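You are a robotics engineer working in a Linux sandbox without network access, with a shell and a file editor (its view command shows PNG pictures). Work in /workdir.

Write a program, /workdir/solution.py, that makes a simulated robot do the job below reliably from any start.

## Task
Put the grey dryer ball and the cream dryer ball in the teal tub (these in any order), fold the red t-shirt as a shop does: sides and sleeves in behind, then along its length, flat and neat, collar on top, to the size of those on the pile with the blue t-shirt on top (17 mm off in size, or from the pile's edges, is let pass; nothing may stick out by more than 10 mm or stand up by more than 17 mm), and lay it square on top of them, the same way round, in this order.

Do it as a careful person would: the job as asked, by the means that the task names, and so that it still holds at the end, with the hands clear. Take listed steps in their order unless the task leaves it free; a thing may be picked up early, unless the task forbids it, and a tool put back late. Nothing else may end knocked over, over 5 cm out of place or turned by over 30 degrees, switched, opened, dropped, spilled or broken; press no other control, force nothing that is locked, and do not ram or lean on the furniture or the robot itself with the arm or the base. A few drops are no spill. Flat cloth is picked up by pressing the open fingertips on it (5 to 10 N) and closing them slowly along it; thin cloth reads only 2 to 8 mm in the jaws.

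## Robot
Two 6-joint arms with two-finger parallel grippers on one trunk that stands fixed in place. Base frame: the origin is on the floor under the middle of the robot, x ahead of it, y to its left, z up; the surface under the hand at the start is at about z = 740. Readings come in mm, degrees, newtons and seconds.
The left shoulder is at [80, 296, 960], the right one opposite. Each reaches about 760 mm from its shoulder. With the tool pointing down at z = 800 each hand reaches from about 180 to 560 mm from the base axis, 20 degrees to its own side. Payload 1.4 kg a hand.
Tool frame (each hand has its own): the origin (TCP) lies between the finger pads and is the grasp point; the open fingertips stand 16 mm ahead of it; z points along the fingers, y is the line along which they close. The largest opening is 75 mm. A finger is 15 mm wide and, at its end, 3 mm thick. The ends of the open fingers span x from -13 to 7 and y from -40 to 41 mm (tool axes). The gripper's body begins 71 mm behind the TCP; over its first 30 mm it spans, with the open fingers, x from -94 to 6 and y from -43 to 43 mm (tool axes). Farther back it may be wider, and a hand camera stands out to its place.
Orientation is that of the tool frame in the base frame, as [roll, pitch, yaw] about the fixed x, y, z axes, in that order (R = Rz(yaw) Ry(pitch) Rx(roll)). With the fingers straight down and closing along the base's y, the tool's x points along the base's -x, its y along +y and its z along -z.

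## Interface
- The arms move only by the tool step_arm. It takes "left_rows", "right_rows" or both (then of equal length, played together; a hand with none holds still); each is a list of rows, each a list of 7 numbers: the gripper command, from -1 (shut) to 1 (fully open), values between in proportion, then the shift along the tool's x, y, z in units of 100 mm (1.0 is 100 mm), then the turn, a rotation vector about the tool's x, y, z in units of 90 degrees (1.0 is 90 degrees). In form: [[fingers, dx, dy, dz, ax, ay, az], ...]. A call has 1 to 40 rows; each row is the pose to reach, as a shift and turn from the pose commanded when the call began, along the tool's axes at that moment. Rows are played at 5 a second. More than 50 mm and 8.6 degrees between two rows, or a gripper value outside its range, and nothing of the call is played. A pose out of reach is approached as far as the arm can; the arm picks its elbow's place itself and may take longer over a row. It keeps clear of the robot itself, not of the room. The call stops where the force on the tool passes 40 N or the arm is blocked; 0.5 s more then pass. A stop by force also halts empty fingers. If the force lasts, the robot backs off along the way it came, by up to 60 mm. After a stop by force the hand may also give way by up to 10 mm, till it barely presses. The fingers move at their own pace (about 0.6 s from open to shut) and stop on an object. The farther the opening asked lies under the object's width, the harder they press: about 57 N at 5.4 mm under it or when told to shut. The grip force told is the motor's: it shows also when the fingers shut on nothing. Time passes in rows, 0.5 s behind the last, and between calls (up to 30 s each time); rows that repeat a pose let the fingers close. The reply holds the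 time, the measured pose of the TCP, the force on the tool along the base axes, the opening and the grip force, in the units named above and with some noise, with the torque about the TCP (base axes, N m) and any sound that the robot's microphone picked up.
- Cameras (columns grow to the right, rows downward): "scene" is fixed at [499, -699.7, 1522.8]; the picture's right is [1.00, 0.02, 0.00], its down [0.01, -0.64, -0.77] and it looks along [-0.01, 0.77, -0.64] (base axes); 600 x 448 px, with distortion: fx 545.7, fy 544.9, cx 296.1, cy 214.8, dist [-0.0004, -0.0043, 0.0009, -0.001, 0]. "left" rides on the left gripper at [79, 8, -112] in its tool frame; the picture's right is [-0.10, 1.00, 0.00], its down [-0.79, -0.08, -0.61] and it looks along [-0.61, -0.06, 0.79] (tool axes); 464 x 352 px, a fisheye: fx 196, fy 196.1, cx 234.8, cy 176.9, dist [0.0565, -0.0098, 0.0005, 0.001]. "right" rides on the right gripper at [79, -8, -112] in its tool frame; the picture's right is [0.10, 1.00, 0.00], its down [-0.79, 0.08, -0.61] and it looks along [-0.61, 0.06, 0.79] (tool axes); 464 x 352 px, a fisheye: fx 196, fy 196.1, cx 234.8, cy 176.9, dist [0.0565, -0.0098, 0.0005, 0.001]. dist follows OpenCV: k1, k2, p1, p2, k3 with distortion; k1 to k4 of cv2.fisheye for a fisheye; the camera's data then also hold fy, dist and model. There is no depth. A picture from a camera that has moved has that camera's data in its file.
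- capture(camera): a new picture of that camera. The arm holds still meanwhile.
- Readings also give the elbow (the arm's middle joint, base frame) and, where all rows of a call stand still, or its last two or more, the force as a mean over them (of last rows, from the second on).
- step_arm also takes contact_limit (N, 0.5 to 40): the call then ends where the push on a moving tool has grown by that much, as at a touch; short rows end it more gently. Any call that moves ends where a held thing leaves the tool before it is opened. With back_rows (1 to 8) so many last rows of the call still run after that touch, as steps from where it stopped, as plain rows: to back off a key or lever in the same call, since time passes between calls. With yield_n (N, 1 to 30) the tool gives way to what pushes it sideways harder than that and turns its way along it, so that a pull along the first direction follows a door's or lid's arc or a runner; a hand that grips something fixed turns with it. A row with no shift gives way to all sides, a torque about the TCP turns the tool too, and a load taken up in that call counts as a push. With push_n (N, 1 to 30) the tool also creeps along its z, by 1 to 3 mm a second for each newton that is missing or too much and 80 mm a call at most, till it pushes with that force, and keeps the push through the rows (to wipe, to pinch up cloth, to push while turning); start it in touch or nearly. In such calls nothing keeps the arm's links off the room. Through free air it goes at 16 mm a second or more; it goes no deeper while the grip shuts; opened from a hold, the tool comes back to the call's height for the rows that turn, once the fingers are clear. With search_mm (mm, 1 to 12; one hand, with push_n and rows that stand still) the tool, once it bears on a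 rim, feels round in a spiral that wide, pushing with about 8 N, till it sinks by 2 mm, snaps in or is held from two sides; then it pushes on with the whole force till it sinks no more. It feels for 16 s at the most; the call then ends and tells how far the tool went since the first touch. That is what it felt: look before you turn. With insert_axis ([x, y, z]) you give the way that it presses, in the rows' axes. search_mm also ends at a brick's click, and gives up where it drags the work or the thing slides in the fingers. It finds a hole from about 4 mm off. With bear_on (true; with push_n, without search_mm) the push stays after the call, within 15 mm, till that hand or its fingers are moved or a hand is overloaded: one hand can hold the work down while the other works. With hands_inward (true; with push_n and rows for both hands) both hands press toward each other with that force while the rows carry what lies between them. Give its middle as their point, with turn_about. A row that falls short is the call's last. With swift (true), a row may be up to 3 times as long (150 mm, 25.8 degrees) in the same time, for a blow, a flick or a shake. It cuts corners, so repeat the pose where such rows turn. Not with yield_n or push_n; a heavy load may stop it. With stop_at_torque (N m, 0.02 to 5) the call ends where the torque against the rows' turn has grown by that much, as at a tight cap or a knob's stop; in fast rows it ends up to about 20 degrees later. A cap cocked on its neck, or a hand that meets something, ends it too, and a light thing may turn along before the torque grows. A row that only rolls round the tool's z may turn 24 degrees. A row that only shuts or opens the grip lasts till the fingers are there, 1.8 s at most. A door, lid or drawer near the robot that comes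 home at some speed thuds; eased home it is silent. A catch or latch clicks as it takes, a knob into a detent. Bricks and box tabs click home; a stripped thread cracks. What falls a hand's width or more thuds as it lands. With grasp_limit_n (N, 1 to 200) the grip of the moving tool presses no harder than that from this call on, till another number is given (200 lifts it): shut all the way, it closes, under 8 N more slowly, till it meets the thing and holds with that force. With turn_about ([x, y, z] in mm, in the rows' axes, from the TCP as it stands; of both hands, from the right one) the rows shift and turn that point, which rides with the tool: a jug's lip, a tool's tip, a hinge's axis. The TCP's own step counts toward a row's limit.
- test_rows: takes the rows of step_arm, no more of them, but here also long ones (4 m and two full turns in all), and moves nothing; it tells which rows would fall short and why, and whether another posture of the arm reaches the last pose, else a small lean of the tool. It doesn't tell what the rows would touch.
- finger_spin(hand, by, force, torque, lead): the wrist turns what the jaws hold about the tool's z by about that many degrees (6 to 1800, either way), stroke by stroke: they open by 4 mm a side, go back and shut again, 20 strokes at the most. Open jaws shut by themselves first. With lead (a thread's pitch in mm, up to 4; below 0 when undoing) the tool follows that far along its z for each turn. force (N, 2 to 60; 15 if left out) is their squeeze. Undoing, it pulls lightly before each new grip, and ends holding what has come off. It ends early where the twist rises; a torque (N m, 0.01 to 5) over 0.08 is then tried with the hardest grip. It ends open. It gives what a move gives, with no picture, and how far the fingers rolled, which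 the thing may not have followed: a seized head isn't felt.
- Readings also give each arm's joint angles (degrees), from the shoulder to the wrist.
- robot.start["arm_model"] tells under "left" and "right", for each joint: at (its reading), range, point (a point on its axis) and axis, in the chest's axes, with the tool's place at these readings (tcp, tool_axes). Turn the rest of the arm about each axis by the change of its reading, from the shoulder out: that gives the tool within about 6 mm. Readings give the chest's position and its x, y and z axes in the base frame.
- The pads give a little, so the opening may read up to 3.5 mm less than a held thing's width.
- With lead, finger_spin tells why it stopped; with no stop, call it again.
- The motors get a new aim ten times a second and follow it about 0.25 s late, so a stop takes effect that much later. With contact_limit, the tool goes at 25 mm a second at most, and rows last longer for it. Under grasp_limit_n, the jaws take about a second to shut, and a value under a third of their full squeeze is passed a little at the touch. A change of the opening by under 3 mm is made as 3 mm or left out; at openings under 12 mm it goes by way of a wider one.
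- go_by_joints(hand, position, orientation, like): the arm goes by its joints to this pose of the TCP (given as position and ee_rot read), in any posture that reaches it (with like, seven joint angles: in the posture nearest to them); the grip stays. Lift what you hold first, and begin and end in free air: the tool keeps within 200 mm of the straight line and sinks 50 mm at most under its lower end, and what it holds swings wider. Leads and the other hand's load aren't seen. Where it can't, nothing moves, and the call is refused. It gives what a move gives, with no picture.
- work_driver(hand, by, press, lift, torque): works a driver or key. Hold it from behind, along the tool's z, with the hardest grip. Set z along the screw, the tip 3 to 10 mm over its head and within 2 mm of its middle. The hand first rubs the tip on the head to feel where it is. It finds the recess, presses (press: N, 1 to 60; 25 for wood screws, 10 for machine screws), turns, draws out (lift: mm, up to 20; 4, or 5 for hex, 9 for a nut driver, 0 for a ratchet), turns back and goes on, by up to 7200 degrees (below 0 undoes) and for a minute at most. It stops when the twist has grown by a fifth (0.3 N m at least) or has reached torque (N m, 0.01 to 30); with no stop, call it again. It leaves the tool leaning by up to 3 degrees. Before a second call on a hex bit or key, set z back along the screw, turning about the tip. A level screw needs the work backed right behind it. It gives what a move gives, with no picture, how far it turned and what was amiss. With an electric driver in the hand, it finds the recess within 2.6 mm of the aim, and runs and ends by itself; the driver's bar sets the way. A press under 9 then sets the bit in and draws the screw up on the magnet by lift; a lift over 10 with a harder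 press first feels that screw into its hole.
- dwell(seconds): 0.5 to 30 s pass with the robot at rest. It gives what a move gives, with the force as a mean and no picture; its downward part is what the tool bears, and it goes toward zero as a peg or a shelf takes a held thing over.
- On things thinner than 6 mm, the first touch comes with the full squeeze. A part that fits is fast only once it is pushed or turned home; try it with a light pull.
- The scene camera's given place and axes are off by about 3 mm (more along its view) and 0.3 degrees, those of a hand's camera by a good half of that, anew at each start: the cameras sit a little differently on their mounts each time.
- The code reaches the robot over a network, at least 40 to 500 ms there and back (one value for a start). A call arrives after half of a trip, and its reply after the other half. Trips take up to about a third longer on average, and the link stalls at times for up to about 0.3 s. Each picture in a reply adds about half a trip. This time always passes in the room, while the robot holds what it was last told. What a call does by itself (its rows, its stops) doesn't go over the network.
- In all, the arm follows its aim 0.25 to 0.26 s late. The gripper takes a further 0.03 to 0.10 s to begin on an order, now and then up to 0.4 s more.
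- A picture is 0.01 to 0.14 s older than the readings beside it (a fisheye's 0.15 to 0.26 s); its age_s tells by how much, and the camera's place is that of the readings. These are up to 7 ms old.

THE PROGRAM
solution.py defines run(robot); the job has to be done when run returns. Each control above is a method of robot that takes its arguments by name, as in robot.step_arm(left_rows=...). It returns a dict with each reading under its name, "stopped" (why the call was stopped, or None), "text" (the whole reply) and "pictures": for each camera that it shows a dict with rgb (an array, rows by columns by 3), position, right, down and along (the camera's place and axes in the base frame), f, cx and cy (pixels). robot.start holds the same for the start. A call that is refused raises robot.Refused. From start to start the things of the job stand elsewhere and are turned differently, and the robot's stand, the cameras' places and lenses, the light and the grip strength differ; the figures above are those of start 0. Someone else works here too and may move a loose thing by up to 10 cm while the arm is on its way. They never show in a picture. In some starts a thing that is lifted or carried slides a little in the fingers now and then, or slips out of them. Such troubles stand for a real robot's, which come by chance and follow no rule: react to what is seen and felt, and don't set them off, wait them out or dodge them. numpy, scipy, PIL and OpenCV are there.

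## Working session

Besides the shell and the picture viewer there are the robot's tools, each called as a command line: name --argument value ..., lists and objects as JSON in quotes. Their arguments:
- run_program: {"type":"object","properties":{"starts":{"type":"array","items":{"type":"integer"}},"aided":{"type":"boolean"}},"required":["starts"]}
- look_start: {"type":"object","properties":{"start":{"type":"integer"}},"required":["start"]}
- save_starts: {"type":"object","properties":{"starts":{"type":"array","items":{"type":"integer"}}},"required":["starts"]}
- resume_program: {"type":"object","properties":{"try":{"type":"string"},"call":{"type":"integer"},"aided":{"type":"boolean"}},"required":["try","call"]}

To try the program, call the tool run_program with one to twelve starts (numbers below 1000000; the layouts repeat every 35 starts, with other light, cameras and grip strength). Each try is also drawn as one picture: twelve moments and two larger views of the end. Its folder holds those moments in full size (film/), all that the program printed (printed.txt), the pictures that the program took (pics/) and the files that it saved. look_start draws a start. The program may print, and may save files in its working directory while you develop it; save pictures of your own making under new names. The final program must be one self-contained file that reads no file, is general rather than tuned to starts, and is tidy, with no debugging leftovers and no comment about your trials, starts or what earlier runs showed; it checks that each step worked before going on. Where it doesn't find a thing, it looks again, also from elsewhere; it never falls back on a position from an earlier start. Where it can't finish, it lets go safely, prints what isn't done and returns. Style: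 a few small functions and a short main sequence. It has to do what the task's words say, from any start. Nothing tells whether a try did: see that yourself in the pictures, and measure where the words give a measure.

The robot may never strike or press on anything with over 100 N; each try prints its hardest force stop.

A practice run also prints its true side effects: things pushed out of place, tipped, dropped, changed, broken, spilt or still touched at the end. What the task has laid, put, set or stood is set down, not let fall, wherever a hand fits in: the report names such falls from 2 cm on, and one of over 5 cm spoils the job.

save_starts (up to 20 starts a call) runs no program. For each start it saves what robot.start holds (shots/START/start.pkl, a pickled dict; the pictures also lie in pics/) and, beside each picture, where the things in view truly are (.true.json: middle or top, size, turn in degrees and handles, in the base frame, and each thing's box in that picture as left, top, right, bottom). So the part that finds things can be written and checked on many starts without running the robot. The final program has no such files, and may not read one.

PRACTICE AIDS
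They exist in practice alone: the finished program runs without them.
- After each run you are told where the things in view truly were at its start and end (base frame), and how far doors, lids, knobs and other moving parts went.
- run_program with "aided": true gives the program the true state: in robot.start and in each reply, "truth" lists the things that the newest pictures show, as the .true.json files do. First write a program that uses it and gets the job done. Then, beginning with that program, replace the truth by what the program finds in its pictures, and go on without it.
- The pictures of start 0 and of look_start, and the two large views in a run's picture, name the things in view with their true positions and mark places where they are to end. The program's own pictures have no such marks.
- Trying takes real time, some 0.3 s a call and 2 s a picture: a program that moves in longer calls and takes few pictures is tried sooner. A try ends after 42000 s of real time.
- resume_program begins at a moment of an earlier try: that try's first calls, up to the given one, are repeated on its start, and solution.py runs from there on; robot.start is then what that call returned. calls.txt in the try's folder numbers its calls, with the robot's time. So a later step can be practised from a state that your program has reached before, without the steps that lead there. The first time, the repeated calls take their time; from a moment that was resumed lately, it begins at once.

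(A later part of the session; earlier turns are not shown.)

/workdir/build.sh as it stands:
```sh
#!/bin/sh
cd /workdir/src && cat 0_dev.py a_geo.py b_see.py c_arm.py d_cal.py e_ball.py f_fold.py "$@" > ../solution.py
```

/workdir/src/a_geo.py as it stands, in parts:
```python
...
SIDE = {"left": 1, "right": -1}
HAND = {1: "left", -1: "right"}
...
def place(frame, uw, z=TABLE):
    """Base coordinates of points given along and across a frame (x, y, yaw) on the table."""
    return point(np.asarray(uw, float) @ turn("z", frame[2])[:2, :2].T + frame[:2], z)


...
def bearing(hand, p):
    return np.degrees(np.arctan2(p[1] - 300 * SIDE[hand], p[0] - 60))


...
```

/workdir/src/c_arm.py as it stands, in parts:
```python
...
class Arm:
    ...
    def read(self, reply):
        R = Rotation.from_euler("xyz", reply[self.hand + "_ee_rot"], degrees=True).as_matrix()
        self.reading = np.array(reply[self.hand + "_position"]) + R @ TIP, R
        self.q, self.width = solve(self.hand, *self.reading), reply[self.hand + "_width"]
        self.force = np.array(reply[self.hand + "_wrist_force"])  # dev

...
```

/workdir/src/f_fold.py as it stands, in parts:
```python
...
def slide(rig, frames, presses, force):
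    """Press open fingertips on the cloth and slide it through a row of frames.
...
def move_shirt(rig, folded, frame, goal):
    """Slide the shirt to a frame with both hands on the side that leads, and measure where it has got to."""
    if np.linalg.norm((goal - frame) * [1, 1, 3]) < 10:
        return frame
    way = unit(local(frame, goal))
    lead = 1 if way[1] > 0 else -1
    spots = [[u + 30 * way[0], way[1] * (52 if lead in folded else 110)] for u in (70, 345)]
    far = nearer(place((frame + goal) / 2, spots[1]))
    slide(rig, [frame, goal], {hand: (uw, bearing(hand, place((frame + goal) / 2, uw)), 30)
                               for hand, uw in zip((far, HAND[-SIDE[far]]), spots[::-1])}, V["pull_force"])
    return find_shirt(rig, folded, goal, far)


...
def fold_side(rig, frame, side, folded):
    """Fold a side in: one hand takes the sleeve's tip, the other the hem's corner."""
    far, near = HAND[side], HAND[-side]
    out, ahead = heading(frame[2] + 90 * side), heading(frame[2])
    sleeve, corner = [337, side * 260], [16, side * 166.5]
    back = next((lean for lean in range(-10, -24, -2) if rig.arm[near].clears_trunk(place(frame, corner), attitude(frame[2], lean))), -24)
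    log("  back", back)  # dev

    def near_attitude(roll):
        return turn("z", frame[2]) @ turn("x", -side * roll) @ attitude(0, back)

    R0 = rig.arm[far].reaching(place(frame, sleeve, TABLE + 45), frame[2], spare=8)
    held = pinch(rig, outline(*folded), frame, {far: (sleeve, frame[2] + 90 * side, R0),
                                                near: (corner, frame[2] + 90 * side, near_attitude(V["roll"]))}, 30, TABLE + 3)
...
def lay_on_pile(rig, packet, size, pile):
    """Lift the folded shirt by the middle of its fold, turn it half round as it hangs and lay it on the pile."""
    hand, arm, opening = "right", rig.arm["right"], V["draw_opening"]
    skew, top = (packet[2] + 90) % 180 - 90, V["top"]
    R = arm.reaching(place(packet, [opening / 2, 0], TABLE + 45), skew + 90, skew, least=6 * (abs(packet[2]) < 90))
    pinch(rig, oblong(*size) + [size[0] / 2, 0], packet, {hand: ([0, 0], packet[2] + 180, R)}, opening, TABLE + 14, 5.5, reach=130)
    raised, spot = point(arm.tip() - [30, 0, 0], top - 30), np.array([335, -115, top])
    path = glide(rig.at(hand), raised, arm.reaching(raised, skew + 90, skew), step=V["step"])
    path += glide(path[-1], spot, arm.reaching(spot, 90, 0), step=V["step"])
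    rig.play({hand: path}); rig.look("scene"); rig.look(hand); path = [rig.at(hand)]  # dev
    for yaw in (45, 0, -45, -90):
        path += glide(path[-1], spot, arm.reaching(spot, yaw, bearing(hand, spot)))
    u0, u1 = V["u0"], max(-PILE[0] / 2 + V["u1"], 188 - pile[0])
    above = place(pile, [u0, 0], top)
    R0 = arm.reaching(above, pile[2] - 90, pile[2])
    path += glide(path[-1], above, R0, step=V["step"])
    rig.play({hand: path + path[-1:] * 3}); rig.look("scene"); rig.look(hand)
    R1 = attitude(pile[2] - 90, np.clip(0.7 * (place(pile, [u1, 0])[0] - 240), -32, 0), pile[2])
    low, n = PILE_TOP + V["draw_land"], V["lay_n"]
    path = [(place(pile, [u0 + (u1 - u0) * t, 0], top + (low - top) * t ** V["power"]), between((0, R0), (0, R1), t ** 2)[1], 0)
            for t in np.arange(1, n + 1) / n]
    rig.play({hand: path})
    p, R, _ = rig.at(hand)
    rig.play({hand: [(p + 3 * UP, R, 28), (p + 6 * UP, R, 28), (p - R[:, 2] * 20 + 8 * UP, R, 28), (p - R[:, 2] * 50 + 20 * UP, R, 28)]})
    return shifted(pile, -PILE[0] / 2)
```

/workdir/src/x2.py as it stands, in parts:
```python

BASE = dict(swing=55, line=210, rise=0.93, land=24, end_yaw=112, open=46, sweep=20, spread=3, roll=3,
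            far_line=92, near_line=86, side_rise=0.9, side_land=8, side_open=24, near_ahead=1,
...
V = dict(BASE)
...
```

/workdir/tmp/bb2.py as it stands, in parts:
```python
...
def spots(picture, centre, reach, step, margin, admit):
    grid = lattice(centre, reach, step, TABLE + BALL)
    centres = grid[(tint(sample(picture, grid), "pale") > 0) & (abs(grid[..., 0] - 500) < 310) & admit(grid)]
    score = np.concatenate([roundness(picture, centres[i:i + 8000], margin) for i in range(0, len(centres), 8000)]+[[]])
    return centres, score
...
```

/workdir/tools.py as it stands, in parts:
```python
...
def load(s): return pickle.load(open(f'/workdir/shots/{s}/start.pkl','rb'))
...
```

```bash
cd /workdir && sed -i 's/spread=3, roll=3,/spread=3, roll=0,/' src/x2.py && ./build.sh x2.py && time SOFT=1 SEED=2 WHERE=flat python dev/fake2.py 7 22 6 27 34 17 0 1 29 14 20 33
```

```text
7 time 309
    {('balls', 'l', 'tip teal'): -21, ('side 1', 'fore', 'fore'): 124, ('side 1', 'hand', 'cam'): 125, ('side 2', 'fore', 'fore'): 126, ('side 2', 'cam', 'hand'): 107, ('length', 'bodies'): 38, ('length', 'finger', 'finger'): 127, ('draw', 'r', 'tip fold'): 12}
    side 1  back -10
    side 2  back -16
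    side 2  OUT OF RANGE right [250.  112.5 786. ] [58.  72.6 36.9 79.7  8.4 54.6]
    length  slant left -64.0 42.0
    length  slant right 64.0 42.0
22 time 334
    {('balls', 'l', 'tip teal'): -27, ('side 1', 'fore', 'fore'): 126, ('side 1', 'cam', 'hand'): 114, ('side 2', 'fore', 'fore'): 133, ('side 2', 'hand', 'cam'): 110, ('side 2', 'finger', 'cam'): 132, ('length', 'bodies'): 54, ('length', 'finger', 'finger'): 126, ('draw', 'r', 'tip fold'): 19}
    side 1  back -16
    side 2  back -14
    length  slant left -59.99999999999999 40.00000000000001
    length  slant right 68.0 42.0
6 time 314
    {('balls', 'l', 'tip teal'): -28, ('flat', 'cam', 'finger'): 111, ('side 1', 'fore', 'fore'): 117, ('side 1', 'hand', 'cam'): 106, ('side 1', 'finger', 'cam'): 131, ('slide', 'finger', 'cam'): 114, ('side 2', 'fore', 'fore'): 121, ('side 2', 'cam', 'hand'): 130, ('length', 'bodies'): 37, ('length', 'finger', 'finger'): 128, ('draw', 'r', 'tip fold'): 12}
       ('flat', 'cam', 'finger') 111 (132.4, {'left': [595.0, 129.0, 779.0], 'right': [367.0, 78.0, 844.0]})
    side 1  back -10
    side 1  OUT OF RANGE left [ 250.  -112.5  786. ] [-56.6  72.1  35.5  80.1  -3.8 -57.2]
    side 2  back -12
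    length  slant left -52.00000000000001 42.0
    length  slant right 68.0 42.0
    draw  OUT OF RANGE right [ 335. -115. 1015.] [ 29.7   8.1  85.   84.6  -3.  122.1]
27 time 332
    {('balls', 'l', 'tip teal'): -26, ('side 1', 'cam', 'hand'): 125, ('side 2', 'hand', 'cam'): 131}
    side 1  back -10
    side 2  back -10
    length  slant left -64.0 40.00000000000001
    length  slant right 59.99999999999999 42.0
    draw  OUT OF RANGE right [ 335. -115. 1015.] [ 24.1  12.3  79.2  91.1   4.2 107.1]
34 time 309
    {('balls', 'l', 'tip teal'): -20, ('side 1', 'hand', 'cam'): 134, ('side 2', 'cam', 'hand'): 124, ('side 2', 'cam', 'finger'): 134, ('length', 'bodies'): 53}
    side 1  back -10
    side 2  back -10
    length  slant left -64.0 42.0
    length  slant right 56.0 42.0
    draw  OUT OF RANGE right [ 335. -115. 1015.] [ 26.5  10.7  80.   90.1   2.4 113.4]
17 time 332
    {('balls', 'l', 'tip teal'): -25, ('side 1', 'fore', 'fore'): 133, ('side 1', 'cam', 'hand'): 129, ('side 2', 'hand', 'cam'): 119, ('length', 'bodies'): 51, ('length', 'finger', 'finger'): 129, ('draw', 'r', 'tip fold'): 24}
    side 1  back -12
    side 2  back -10
    length  slant left -56.00000000000001 38.00000000000001
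    length  slant right 68.0 42.0
0 time 304
    {('balls', 'l', 'tip teal'): -30, ('flat', 'r', 'plate'): -2, ('side 1', 'hand', 'cam'): 121, ('side 1', 'finger', 'cam'): 130, ('draw', 'r', 'tip fold'): 22}
       ('flat', 'r', 'plate') -2 (135.0, {'left': [518.0, 57.0, 709.0], 'right': [250.0, 14.0, 728.0]})
    side 1  back -10
    side 2  back -10
    length  slant left -36.0 42.0
    length  slant right 56.0 42.0
1 time 310
    {('balls', 'l', 'tip teal'): -23, ('flat', 'cam', 'finger'): 133, ('side 1', 'hand', 'cam'): 133, ('side 2', 'fore', 'fore'): 134, ('side 2', 'cam', 'hand'): 115, ('side 2', 'cam', 'finger'): 128, ('length', 'bodies'): 49, ('draw', 'r', 'tip fold'): 22}
       ('flat', 'cam', 'finger') 133 (131.4, {'left': [548.0, 54.0, 783.0], 'right': [315.0, 20.0, 835.0]})
    side 1  back -12
    side 2  back -10
    length  slant left -56.0 42.0
    length  slant right 59.99999999999999 42.0
29 time 324
    {('balls', 'l', 'tip teal'): -28, ('flat', 'l', 'plate'): 6, ('side 1', 'cam', 'hand'): 123, ('side 1', 'cam', 'finger'): 125, ('side 2', 'fore', 'fore'): 133, ('side 2', 'hand', 'cam'): 125, ('length', 'l', 'camfloor'): -5, ('length', 'bodies'): 38, ('length', 'finger', 'finger'): 128, ('draw', 'r', 'tip fold'): 24}
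       ('flat', 'l', 'plate') 6 (143.0, {'left': [260.0, -74.0, 712.0], 'right': [536.0, -109.0, 721.0]})
    side 1  back -10
    side 2  back -10
    length  swing left 40 42.0
    length  swing right 49 42.0
14 time 329
    {('balls', 'l', 'tip teal'): -16, ('flat', 'l', 'plate'): -8, ('flat', 'finger', 'cam'): 132, ('side 1', 'cam', 'hand'): 116, ('side 1', 'cam', 'finger'): 124, ('side 2', 'fore', 'fore'): 133, ('side 2', 'hand', 'cam'): 132, ('length', 'finger', 'finger'): 134, ('draw', 'r', 'tip fold'): 19}
       ('flat', 'l', 'plate') -8 (148.2, {'left': [239.0, -66.0, 736.0], 'right': [518.0, -89.0, 719.0]})
       ('flat', 'finger', 'cam') 132 (150.5, {'left': [326.0, -24.0, 865.0], 'right': [551.0, -80.0, 800.0]})
    side 1  back -12
    side 2  back -10
    length  slant left -68.0 38.00000000000001
    length  slant right 68.0 40.00000000000001
20 time 327
    {('balls', 'l', 'tip teal'): -23, ('flat', 'finger', 'cam'): 127, ('side 1', 'fore', 'fore'): 124, ('side 1', 'cam', 'hand'): 121, ('side 2', 'fore', 'fore'): 128, ('side 2', 'hand', 'cam'): 107, ('side 2', 'finger', 'cam'): 127, ('length', 'l', 'camfloor'): -3, ('length', 'finger', 'finger'): 110, ('length', 'bodies'): 36, ('draw', 'r', 'tip fold'): 20}
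       ('flat', 'finger', 'cam') 127 (141.3, {'left': [301.0, -25.0, 831.0], 'right': [546.0, -43.0, 812.0]})
    side 1  back -18
    side 2  back -10
    length  swing left 46 42.0
    length  swing right 55 40.00000000000001
33 time 326
    {('balls', 'l', 'tip teal'): -23, ('flat', 'finger', 'cam'): 121, ('flat', 'l', 'plate'): 6, ('side 1', 'cam', 'hand'): 126, ('side 2', 'hand', 'cam'): 114, ('side 2', 'finger', 'cam'): 126, ('length', 'l', 'camfloor'): -1, ('length', 'r', 'camfloor'): -3, ('length', 'finger', 'finger'): 116, ('length', 'bodies'): 36, ('draw', 'r', 'tip fold'): 19}
       ('flat', 'finger', 'cam') 121 (143.9, {'left': [314.0, -76.0, 851.0], 'right': [556.0, -94.0, 806.0]})
       ('flat', 'l', 'plate') 6 (141.6, {'left': [257.0, -92.0, 724.0], 'right': [521.0, -111.0, 722.0]})
    side 1  back -14
    side 2  back -10
    length  swing left 52 42.0
    length  swing right 55 42.0
real	0m35.264s
user	0m33.980s
sys	0m0.244s
```

```bash
cd /workdir && python -c "
import pickle
s=pickle.load(open('shots/0/start.pkl','rb'))
for j in s['arm_model']['left']['joints'] if 'joints' in s['arm_model']['left'] else s['arm_model']['left']: print(j)
"; ls runs runs/011* | head -60; grep -h "short by" runs/*/*/log.txt runs/*/log.txt 2>/dev/null | cut -c1-330 | head -30
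```

```text
at
range
point
axis
slides
tcp
tool_axes
runs:
003_start32
004_start10
004_start16
004_start28
005_start10
005_start28
006_start22
006_start25
006_start26
006_start6
006_start9
007_start21
007_start22
007_start27
007_start30
007_start34
007_start7
008_start7
009_start7
010_start0
010_start1
010_start14
010_start17
010_start20
010_start22
010_start27
010_start29
010_start33
010_start34
010_start6
010_start7
011_start35
011_start36
011_start41
011_start42
011_start49
011_start52
011_start55
011_start57
011_start62
011_start64
011_start68
011_start69

runs/011_start35:
calls.txt
film
film.png
log.txt
p001.pkl
p002.pkl
p003.pkl
p004.pkl
p005.pkl
p006.pkl
p007.pkl
p008.pkl
p009.pkl
p010.pkl
  TEXT ["left hand out of reach, approached as far as the arm can: row 1 (row 1: the arm would meet the robot's body; short by 4.0 mm and 0.0 degrees)"] ['stopped', 'text', 'left hand out of reach, approached as far as the arm can', "left joints allow a turn about the tool's z of", 'truth', 'pictures']
  TEXT ["left hand out of reach, approached as far as the arm can: row 1 (row 1: the arm would meet the robot's body; short by 9.0 mm and 1.0 degrees)"] ['stopped', 'text', 'left hand out of reach, approached as far as the arm can', "left joints allow a turn about the tool's z of", 'truth', 'pictures']
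  TEXT ["left hand out of reach, approached as far as the arm can: row 1 (row 1: the arm would meet the robot's body; short by 11.0 mm and 1.0 degrees)"] ['stopped', 'text', 'left hand out of reach, approached as far as the arm can', "left joints allow a turn about the tool's z of", 'truth', 'pictures']
  TEXT ["left hand out of reach, approached as far as the arm can: row 1 (row 1: the arm would meet the robot's body; short by 12.0 mm and 1.0 degrees)"] ['stopped', 'text', 'left hand out of reach, approached as far as the arm can', "left joints allow a turn about the tool's z of", 'truth', 'pictures']
  TEXT ["left hand out of reach, approached as far as the arm can: row 1 (row 1: the arm would meet the robot's body; short by 15.0 mm and 1.0 degrees)"] ['stopped', 'text', 'left hand out of reach, approached as far as the arm can', "left joints allow a turn about the tool's z of", 'truth', 'pictures']
  TEXT ["left hand out of reach, approached as far as the arm can: row 1 (row 1: the arm would meet the robot's body; short by 10.0 mm and 1.0 degrees)"] ['stopped', 'text', 'left hand out of reach, approached as far as the arm can', "left joints allow a turn about the tool's z of", 'truth', 'pictures']
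  TEXT ['right hand out of reach, approached as far as the arm can: row 15 (row 15: joint 4 at its end (1 is at the shoulder); short by 31.0 mm and 7.0 degrees)'] ['stopped', 'text', 'right hand out of reach, approached as far as the arm can', "right joints allow a turn about the tool's z of", 'truth', 'pictures']
  TEXT close ["right hand out of reach, approached as far as the arm can: row 3 (row 3: the arm would meet the robot's body; short by 4.0 mm and 0.0 degrees)"]
  TEXT fold ["right hand out of reach, approached as far as the arm can: row 6 (row 6: the arm would meet the robot's body; short by 1.0 mm and 5.0 degrees)"]
  TEXT close ["left hand out of reach, approached as far as the arm can: row 3 (row 3: the arm would meet the robot's body; short by 4.0 mm and 0.0 degrees)"]
  TEXT fold ["left hand out of reach, approached as far as the arm can: row 6 (row 6: the arm would meet the robot's body; short by 1.0 mm and 5.0 degrees)"]
  TEXT close ["right hand out of reach, approached as far as the arm can: row 3 (row 3: the arm would meet the robot's body; short by 7.0 mm and 1.0 degrees)"]
  TEXT fold ["right hand out of reach, approached as far as the arm can: row 6 (row 6: the arm would meet the robot's body; short by 4.0 mm and 7.0 degrees)"]
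  TEXT fold ["right hand out of reach, approached as far as the arm can: row 5 (row 5: the arm would meet the robot's body; short by 9.0 mm and 0.0 degrees)"]
  TEXT fold ["right hand out of reach, approached as far as the arm can: row 1 (row 1: the arm would meet the robot's body; short by 13.0 mm and 2.0 degrees)"]
  TEXT close ["left hand out of reach, approached as far as the arm can: row 3 (row 3: the arm would meet the robot's body; short by 7.0 mm and 1.0 degrees)"]
  TEXT fold ["left hand out of reach, approached as far as the arm can: row 5 (row 5: the arm would meet the robot's body; short by 1.0 mm and 5.0 degrees)"]
  TEXT close ["right hand out of reach, approached as far as the arm can: row 3 (row 3: the arm would meet the robot's body; short by 5.0 mm and 1.0 degrees)"]
  TEXT fold ["right hand out of reach, approached as far as the arm can: row 6 (row 6: the arm would meet the robot's body; short by 2.0 mm and 5.0 degrees)"]
  TEXT close ["left hand out of reach, approached as far as the arm can: row 3 (row 3: the arm would meet the robot's body; short by 5.0 mm and 1.0 degrees)"]
  TEXT fold ["left hand out of reach, approached as far as the arm can: row 6 (row 6: the arm would meet the robot's body; short by 2.0 mm and 7.0 degrees)"]
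  TEXT close ["right hand out of reach, approached as far as the arm can: row 3 (row 3: the arm would meet the robot's body; short by 7.0 mm and 1.0 degrees)"]
  TEXT fold ["right hand out of reach, approached as far as the arm can: row 5 (row 5: the arm would meet the robot's body; short by 1.0 mm and 4.0 degrees)"]
  TEXT fold ["right hand out of reach, approached as far as the arm can: row 6 (row 6: the arm would meet the robot's body; short by 18.0 mm and 1.0 degrees)"]
  TEXT fold ["right hand out of reach, approached as far as the arm can: row 1 (row 1: the arm would meet the robot's body; short by 14.0 mm and 1.0 degrees)"]
  TEXT fold ["left hand out of reach, approached as far as the arm can: row 4 (row 4: the arm would meet the robot's body; short by 3.0 mm and 0.0 degrees)"]
  TEXT fold ["left hand out of reach, approached as far as the arm can: row 1 (row 1: the arm would meet the robot's body; short by 5.0 mm and 1.0 degrees)"]
  TEXT close ["right hand out of reach, approached as far as the arm can: row 3 (row 3: the arm would meet the robot's body; short by 13.0 mm and 1.0 degrees)"]
  TEXT fold ["right hand out of reach, approached as far as the arm can: row 6 (row 6: the arm would meet the robot's body; short by 1.0 mm and 4.0 degrees)"]
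  TEXT hover ['left hand out of reach, approached as far as the arm can: row 12 (row 12: the arm would meet the other arm; short by 33.0 mm and 5.0 degrees)']
```

```bash
cd /workdir && cat dev/vw.py tmp/s1.py tmp/s2.py; grep -h "OUT OF RANGE" runs/*/log.txt runs/*/*/log.txt 2>/dev/null | head -30
```

```text
"""Viewing of the pictures kept by a run."""
import sys, glob, pickle, re, numpy as np, cv2
sys.path.insert(0, '/workdir')
G = {}
for f in ('a_geo', 'b_see', 'c_arm', 'd_cal', 'e_ball', 'f_fold'): exec(open(f'/workdir/src/{f}.py').read(), G)
G['log'] = lambda *a: None
def pics(run):
    out = []
    for f in sorted(glob.glob(f'/workdir/runs/{run}/p[0-9]*.pkl')):
        p = pickle.load(open(f, 'rb')); p['n'] = int(f[-7:-4]); p['u8'] = p['rgb']; p['rgb'] = p['rgb'].astype(np.float32) / 160; out.append(p)
    return out
def pick(P, stage=None, tag=None, camera=None):
    return [p for p in P if (stage is None or p['stage'] == stage) and (tag is None or p['tag'] == tag) and (camera is None or p['camera'] == camera)]
def top(p, c, rx, ry, z, s=1.0, label='', marks=(), polys=()):
    xs = c[0] + rx - np.arange(int(2 * rx * s)) / s; ys = c[1] + ry - np.arange(int(2 * ry * s)) / s
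    g = G['point'](np.stack(np.meshgrid(xs, ys, indexing='ij'), -1), z)
    im = np.clip(G['sample'](p, g) * 200, 0, 255).astype(np.uint8).copy()
    px = lambda m: (int(round((c[1] + ry - m[1]) * s)), int(round((c[0] + rx - m[0]) * s)))
    for m in marks: cv2.circle(im, px(m), 2, (0, 255, 0), -1)
    for poly in polys: cv2.polylines(im, [np.array([px(m) for m in poly])], True, (0, 255, 255), 1)
    cv2.putText(im, label, (3, 13), 0, 0.45, (0, 0, 0), 3); cv2.putText(im, label, (3, 13), 0, 0.45, (255, 255, 0), 1)
    return im
def raw(p, label='', s=1.0, box=None):
    im = np.clip(p['rgb'] * 200, 0, 255).astype(np.uint8)
    if box: im = im[box[1]:box[3], box[0]:box[2]]
    im = cv2.resize(im, None, fx=s, fy=s, interpolation=cv2.INTER_CUBIC)
    cv2.putText(im, label, (3, 13), 0, 0.45, (0, 0, 0), 3); cv2.putText(im, label, (3, 13), 0, 0.45, (255, 255, 0), 1)
    return im
def sheet(ims, cols, name='/workdir/v/a.png'):
    h = max(i.shape[0] for i in ims); w = max(i.shape[1] for i in ims); rows = -(-len(ims) // cols)
    S = np.zeros((rows * (h + 2), cols * (w + 2), 3), np.uint8)
    for k, i in enumerate(ims): S[k // cols * (h + 2):, k % cols * (w + 2):][:i.shape[0], :i.shape[1]] = i
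    cv2.imwrite(name, S[..., ::-1]); print(name, S.shape)
def shirt(p): return p['truth']['red t-shirt']
import sys, glob, numpy as np, os
sys.path.insert(0,'/workdir/dev')
from vw import *
run = sys.argv[1]; starts = sys.argv[2].split(','); 
ims=[]
for s in starts:
    P = pics(f'{run}_start{s}')
    for st in sys.argv[3].split(','):
        c = pick(P, st, 'measure_packet')
        if not c: ims.append(np.zeros((10,10,3),np.uint8)); continue
        p = c[-1]; t = shirt(p)
        z = 800 if st in ('draw','fix') else 760
        polys=[]
        if st in ('draw','fix'):
            b = p['truth']['folded blue t-shirt']; polys=[G['place'](np.array([*b['centre'][:2], b['yaw']+90]), G['oblong'](229,189))]
        ims.append(top(p, t['centre'], 150, 140, z, 1.1, f"{s} {st} top {t.get('top_z')}", polys=polys))
sheet(ims, int(sys.argv[4]) if len(sys.argv)>4 else len(sys.argv[3].split(',')))
import sys, glob, numpy as np, os
sys.path.insert(0,'/workdir/dev')
from vw import *
run = sys.argv[1]; starts = sys.argv[2].split(','); 
ims=[]
for st in sys.argv[3].split(','):
    for s in starts:
        P = pics(f'{run}_start{s}')
        c = pick(P, st, 'find_shirt')
        if not c: ims.append(np.zeros((10,10,3),np.uint8)); continue
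        p = c[-1]; t = shirt(p)
        ry = 135 if st in ('side 2','centre') else 215
        ims.append(top(p, t['centre'], 260, ry, 746, 0.9, f"{s} {st} top {t.get('top_z')}"))
sheet(ims, int(sys.argv[4]) if len(sys.argv)>4 else len(starts))
  OUT OF RANGE right [51.9 61.6 39.5 78.8  1.4 53.9]
  OUT OF RANGE right [49.2 75.8 14.3 96.4  8.9 50.8]
  OUT OF RANGE right [ 46.9  78.2  14.3 101.5  15.8  47.1]
  OUT OF RANGE right [49.3 88.6 14.3 90.6 16.4 49.5]
  OUT OF RANGE right [49.7 88.5 14.3 90.5 16.5 50. ]
  OUT OF RANGE right [50.1 84.2 23.  85.9 16.6 50.4]
  OUT OF RANGE right [50.6 80.9 30.  82.2 16.7 50.8]
  OUT OF RANGE right [51.  78.6 34.7 79.7 16.8 51.2]
  OUT OF RANGE right [51.4 76.7 38.4 77.7 16.9 51.7]
  OUT OF RANGE right [54.9 74.4 14.3 91.2  1.4 11.9]
  OUT OF RANGE right [ 58.3  68.6  25.8  85.5   1.4 -29.7]
  OUT OF RANGE right [ 55.4  75.2  14.3  96.2   9.6 -33. ]
  OUT OF RANGE right [ 58.1  73.7  39.   72.5   9.8 -30.3]
  OUT OF RANGE right [ 52.7  76.8  14.3 101.3  17.2 -37. ]
  OUT OF RANGE right [ 55.3  87.   14.3  90.4  17.7 -34.4]
  OUT OF RANGE right [ 55.8  87.   14.3  90.3  17.8 -33.9]
  OUT OF RANGE right [ 56.2  87.   14.3  90.2  17.9 -33.5]
  OUT OF RANGE right [ 56.7  86.9  14.3  90.1  18.  -33. ]
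  OUT OF RANGE right [ 57.1  86.9  14.3  90.   18.1 -32.5]
  OUT OF RANGE right [ 57.6  81.8  24.7  84.5  18.2 -32. ]
  OUT OF RANGE right [ 58.   79.1  30.2  81.6  18.2 -31.6]
  OUT OF RANGE right [ 58.5  77.2  34.2  79.4  18.3 -31.1]
  OUT OF RANGE right [ 59.   75.5  37.4  77.6  18.4 -30.6]
  OUT OF RANGE right [ 56.8  74.4  14.3  91.2   1.4 -11.2]
  OUT OF RANGE right [ 52.7  43.   73.6  63.3   1.4 144.8]
  OUT OF RANGE right [ 55.9  48.5  88.4  43.    1.4 147.9]
  OUT OF RANGE right [ 56.5  47.9  89.4  42.5   1.4 148.5]
  OUT OF RANGE right [ 57.   47.4  90.4  42.    1.4 149.1]
  OUT OF RANGE right [ 57.6  46.9  91.4  41.5   1.4 149.6]
  OUT OF RANGE right [ 58.2  46.4  92.3  41.1   1.4 150.2]
```

```bash
cd /workdir && python -c "
import pickle
s=pickle.load(open('shots/0/start.pkl','rb'))
m=s['arm_model']['left']
print(m['at'],m['range'])
"; grep -h "short by" runs/*/log.txt 2>/dev/null | grep -v "robot's body" | cut -c1-230 | head -30; grep -c "OUT OF RANGE" runs/*/log.txt | grep -v ":0"
```

```text
[10.48, 5.77, 0.0, 104.71, 69.23, 90.24, 10.43] [[-148.0, 173.0], [-88.0, 118.0], [0.0, 0.0], [2.0, 175.0], [-88.0, 88.0], [2.0, 178.0], [-118.0, 118.0]]
  TEXT ['right hand out of reach, approached as far as the arm can: row 15 (row 15: joint 4 at its end (1 is at the shoulder); short by 31.0 mm and 7.0 degrees)'] ['stopped', 'text', 'right hand out of reach, approached as far as 
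  TEXT hover ['left hand out of reach, approached as far as the arm can: row 12 (row 12: the arm would meet the other arm; short by 33.0 mm and 5.0 degrees)']
  TEXT slide ['left hand out of reach, approached as far as the arm can: row 1 (row 1: the arm would meet the other arm; short by 27.0 mm and 0.0 degrees)']
  TEXT travel/play ['right hand out of reach, approached as far as the arm can: row 12 (row 12: joint 4 at its end (1 is at the shoulder); short by 17.0 mm and 2.0 degrees)']
  TEXT travel/play ['right hand out of reach, approached as far as the arm can: row 9 (row 9: joint 4 at its end (1 is at the shoulder); short by 33.0 mm and 3.0 degrees)']
  TEXT travel/play ['right hand out of reach, approached as far as the arm can: row 13 (row 13: joint 4 at its end (1 is at the shoulder); short by 7.0 mm and 6.0 degrees)']
  TEXT slide/play ['right hand out of reach, approached as far as the arm can: row 1 (row 1: joint 4 at its end (1 is at the shoulder); short by 10.0 mm and 6.0 degrees)']
  TEXT travel/play ['right hand out of reach, approached as far as the arm can: row 29 (row 29: joint 6 at its end (1 is at the shoulder); short by 3.0 mm and 9.0 degrees)']
  TEXT pinch/play ['right hand out of reach, approached as far as the arm can: row 1 (row 1: joint 6 at its end (1 is at the shoulder); short by 5.0 mm and 7.0 degrees)']
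  TEXT pinch/play ['right hand out of reach, approached as far as the arm can: row 1 (row 1: joint 6 at its end (1 is at the shoulder); short by 11.0 mm and 6.0 degrees)']
  TEXT draw_onto/play ['right hand out of reach, approached as far as the arm can: row 2 (row 2: joint 6 at its end (1 is at the shoulder); short by 9.0 mm and 8.0 degrees)']
  TEXT draw_onto/play ['right hand out of reach, approached as far as the arm can: row 1 (row 1: joint 6 at its end (1 is at the shoulder); short by 4.0 mm and 3.0 degrees)']
  TEXT draw_onto/play ['right hand out of reach, approached as far as the arm can: row 3 (row 3: joint 6 at its end (1 is at the shoulder); short by 13.0 mm and 1.0 degrees)']
  TEXT travel/play ['right hand out of reach, approached as far as the arm can: row 13 (row 13: joint 4 at its end (1 is at the shoulder); short by 4.0 mm and 5.0 degrees)']
  TEXT slide/play ['right hand out of reach, approached as far as the arm can: row 1 (row 1: joint 4 at its end (1 is at the shoulder); short by 9.0 mm and 6.0 degrees)']
  TEXT travel/play ['right hand out of reach, approached as far as the arm can: row 30 (row 30: joint 6 at its end (1 is at the shoulder); short by 4.0 mm and 8.0 degrees)']
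  TEXT pinch/play ['right hand out of reach, approached as far as the arm can: row 1 (row 1: joint 6 at its end (1 is at the shoulder); short by 5.0 mm and 7.0 degrees)']
  TEXT pinch/play ['right hand out of reach, approached as far as the arm can: row 1 (row 1: joint 6 at its end (1 is at the shoulder); short by 14.0 mm and 6.0 degrees)']
  TEXT draw_onto/play ['right hand out of reach, approached as far as the arm can: row 1 (row 1: joint 6 at its end (1 is at the shoulder); short by 4.0 mm and 4.0 degrees)']
  TEXT draw_onto/play ['right hand out of reach, approached as far as the arm can: row 1 (row 1: joint 6 at its end (1 is at the shoulder); short by 11.0 mm and 7.0 degrees)']
  TEXT draw_onto/play ['right hand out of reach, approached as far as the arm can: row 3 (row 3: joint 6 at its end (1 is at the shoulder); short by 18.0 mm and 0.0 degrees)']
  TEXT travel/play ['right hand out of reach, approached as far as the arm can: row 28 (row 28: the arm would meet the other arm; short by 11.0 mm and 0.0 degrees)']
runs/006_start26/log.txt:159
runs/006_start9/log.txt:20
runs/007_start7/log.txt:9
runs/008_start7/log.txt:2
runs/010_start0/log.txt:74
runs/010_start1/log.txt:12
runs/010_start14/log.txt:77
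runs/010_start17/log.txt:103
runs/010_start20/log.txt:3
runs/010_start22/log.txt:5
runs/010_start27/log.txt:7
runs/010_start29/log.txt:1
runs/010_start33/log.txt:19
runs/010_start6/log.txt:32
runs/010_start7/log.txt:10
runs/011_start49/log.txt:6
runs/011_start69/log.txt:1
```

```bash
cd /workdir && python - <<'E'
import re
p='src/f_fold.py'; s=open(p).read()
s=s.replace("""    slide(rig, [frame, goal], {hand: (uw, bearing(hand, place((frame + goal) / 2, uw)), 30)
                               for hand, uw in zip((far, HAND[-SIDE[far]]), spots[::-1])}, V["pull_force"])
""","""    slide(rig, [frame, goal], {far: (spots[1], bearing(far, place((frame + goal) / 2, spots[1])), 30),
                               HAND[-SIDE[far]]: (spots[0], 72 * SIDE[far], 30)}, V["pull_force"])
""")
s=s.replace("for lean in range(-10, -24, -2) if rig.arm[near]","for lean in range(-8, -24, -2) if rig.arm[near]")
s=s.replace("for yaw in (45, 0, -45, -90):","for yaw in (45, 0, -50):")
open(p,'w').write(s)
E
./build.sh x2.py && time SOFT=1 SEED=2 python dev/fake2.py 7 22 6 27 34 17 0 1 29 14 20 33 | grep -v "slant\|swing\|back"
```

```text
7 time 307
    {('balls', 'l', 'tip teal'): -21, ('side 1', 'fore', 'fore'): 124, ('side 1', 'hand', 'cam'): 125, ('side 2', 'fore', 'fore'): 126, ('side 2', 'cam', 'hand'): 107, ('length', 'bodies'): 38, ('length', 'finger', 'finger'): 127, ('draw', 'r', 'tip fold'): 12}
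    side 2  OUT OF RANGE right [250.  112.5 786. ] [58.  72.6 36.9 79.7  8.4 54.6]
22 time 332
    {('balls', 'l', 'tip teal'): -27, ('side 1', 'fore', 'fore'): 126, ('side 1', 'cam', 'hand'): 114, ('side 2', 'fore', 'fore'): 133, ('side 2', 'hand', 'cam'): 110, ('side 2', 'finger', 'cam'): 132, ('length', 'bodies'): 54, ('length', 'finger', 'finger'): 126, ('draw', 'r', 'tip fold'): 19}
6 time 312
    {('balls', 'l', 'tip teal'): -28, ('flat', 'cam', 'finger'): 111, ('side 1', 'fore', 'fore'): 118, ('side 1', 'hand', 'cam'): 109, ('side 1', 'finger', 'cam'): 133, ('slide', 'finger', 'cam'): 114, ('side 2', 'fore', 'fore'): 121, ('side 2', 'cam', 'hand'): 130, ('length', 'bodies'): 37, ('length', 'finger', 'finger'): 128, ('draw', 'r', 'tip fold'): 12}
27 time 329
    {('balls', 'l', 'tip teal'): -26, ('side 1', 'cam', 'hand'): 129, ('side 2', 'hand', 'cam'): 131}
34 time 307
    {('balls', 'l', 'tip teal'): -20, ('side 2', 'cam', 'hand'): 128, ('length', 'bodies'): 53}
17 time 329
    {('balls', 'l', 'tip teal'): -25, ('side 1', 'fore', 'fore'): 133, ('side 1', 'cam', 'hand'): 129, ('side 2', 'hand', 'cam'): 119, ('length', 'bodies'): 51, ('length', 'finger', 'finger'): 129, ('draw', 'r', 'tip fold'): 24}
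0 time 301
    {('balls', 'l', 'tip teal'): -30, ('side 1', 'hand', 'cam'): 125, ('side 1', 'finger', 'cam'): 134, ('draw', 'r', 'tip fold'): 22}
1 time 308
    {('balls', 'l', 'tip teal'): -23, ('flat', 'cam', 'finger'): 133, ('side 1', 'hand', 'cam'): 133, ('side 2', 'fore', 'fore'): 133, ('side 2', 'cam', 'hand'): 119, ('side 2', 'cam', 'finger'): 130, ('length', 'bodies'): 49, ('draw', 'r', 'tip fold'): 22}
29 time 322
    {('balls', 'l', 'tip teal'): -28, ('side 1', 'cam', 'hand'): 128, ('side 1', 'cam', 'finger'): 127, ('side 2', 'fore', 'fore'): 133, ('side 2', 'hand', 'cam'): 125, ('length', 'l', 'camfloor'): -5, ('length', 'bodies'): 38, ('length', 'finger', 'finger'): 128, ('draw', 'r', 'tip fold'): 24}
14 time 328
    {('balls', 'l', 'tip teal'): -16, ('flat', 'finger', 'cam'): 132, ('side 1', 'cam', 'hand'): 116, ('side 1', 'cam', 'finger'): 124, ('side 2', 'fore', 'fore'): 133, ('side 2', 'hand', 'cam'): 132, ('length', 'finger', 'finger'): 134, ('draw', 'r', 'tip fold'): 19}
20 time 325
    {('balls', 'l', 'tip teal'): -23, ('flat', 'finger', 'cam'): 126, ('side 1', 'fore', 'fore'): 124, ('side 1', 'cam', 'hand'): 121, ('side 2', 'fore', 'fore'): 125, ('side 2', 'hand', 'cam'): 111, ('side 2', 'finger', 'cam'): 131, ('length', 'l', 'camfloor'): -3, ('length', 'finger', 'finger'): 110, ('length', 'bodies'): 36, ('draw', 'r', 'tip fold'): 20}
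33 time 324
    {('balls', 'l', 'tip teal'): -23, ('flat', 'finger', 'cam'): 121, ('side 1', 'cam', 'hand'): 126, ('side 2', 'hand', 'cam'): 114, ('side 2', 'finger', 'cam'): 126, ('length', 'l', 'camfloor'): -1, ('length', 'r', 'camfloor'): -3, ('length', 'finger', 'finger'): 116, ('length', 'bodies'): 36, ('draw', 'r', 'tip fold'): 19}
real	0m33.859s
user	0m32.879s
sys	0m0.217s
```

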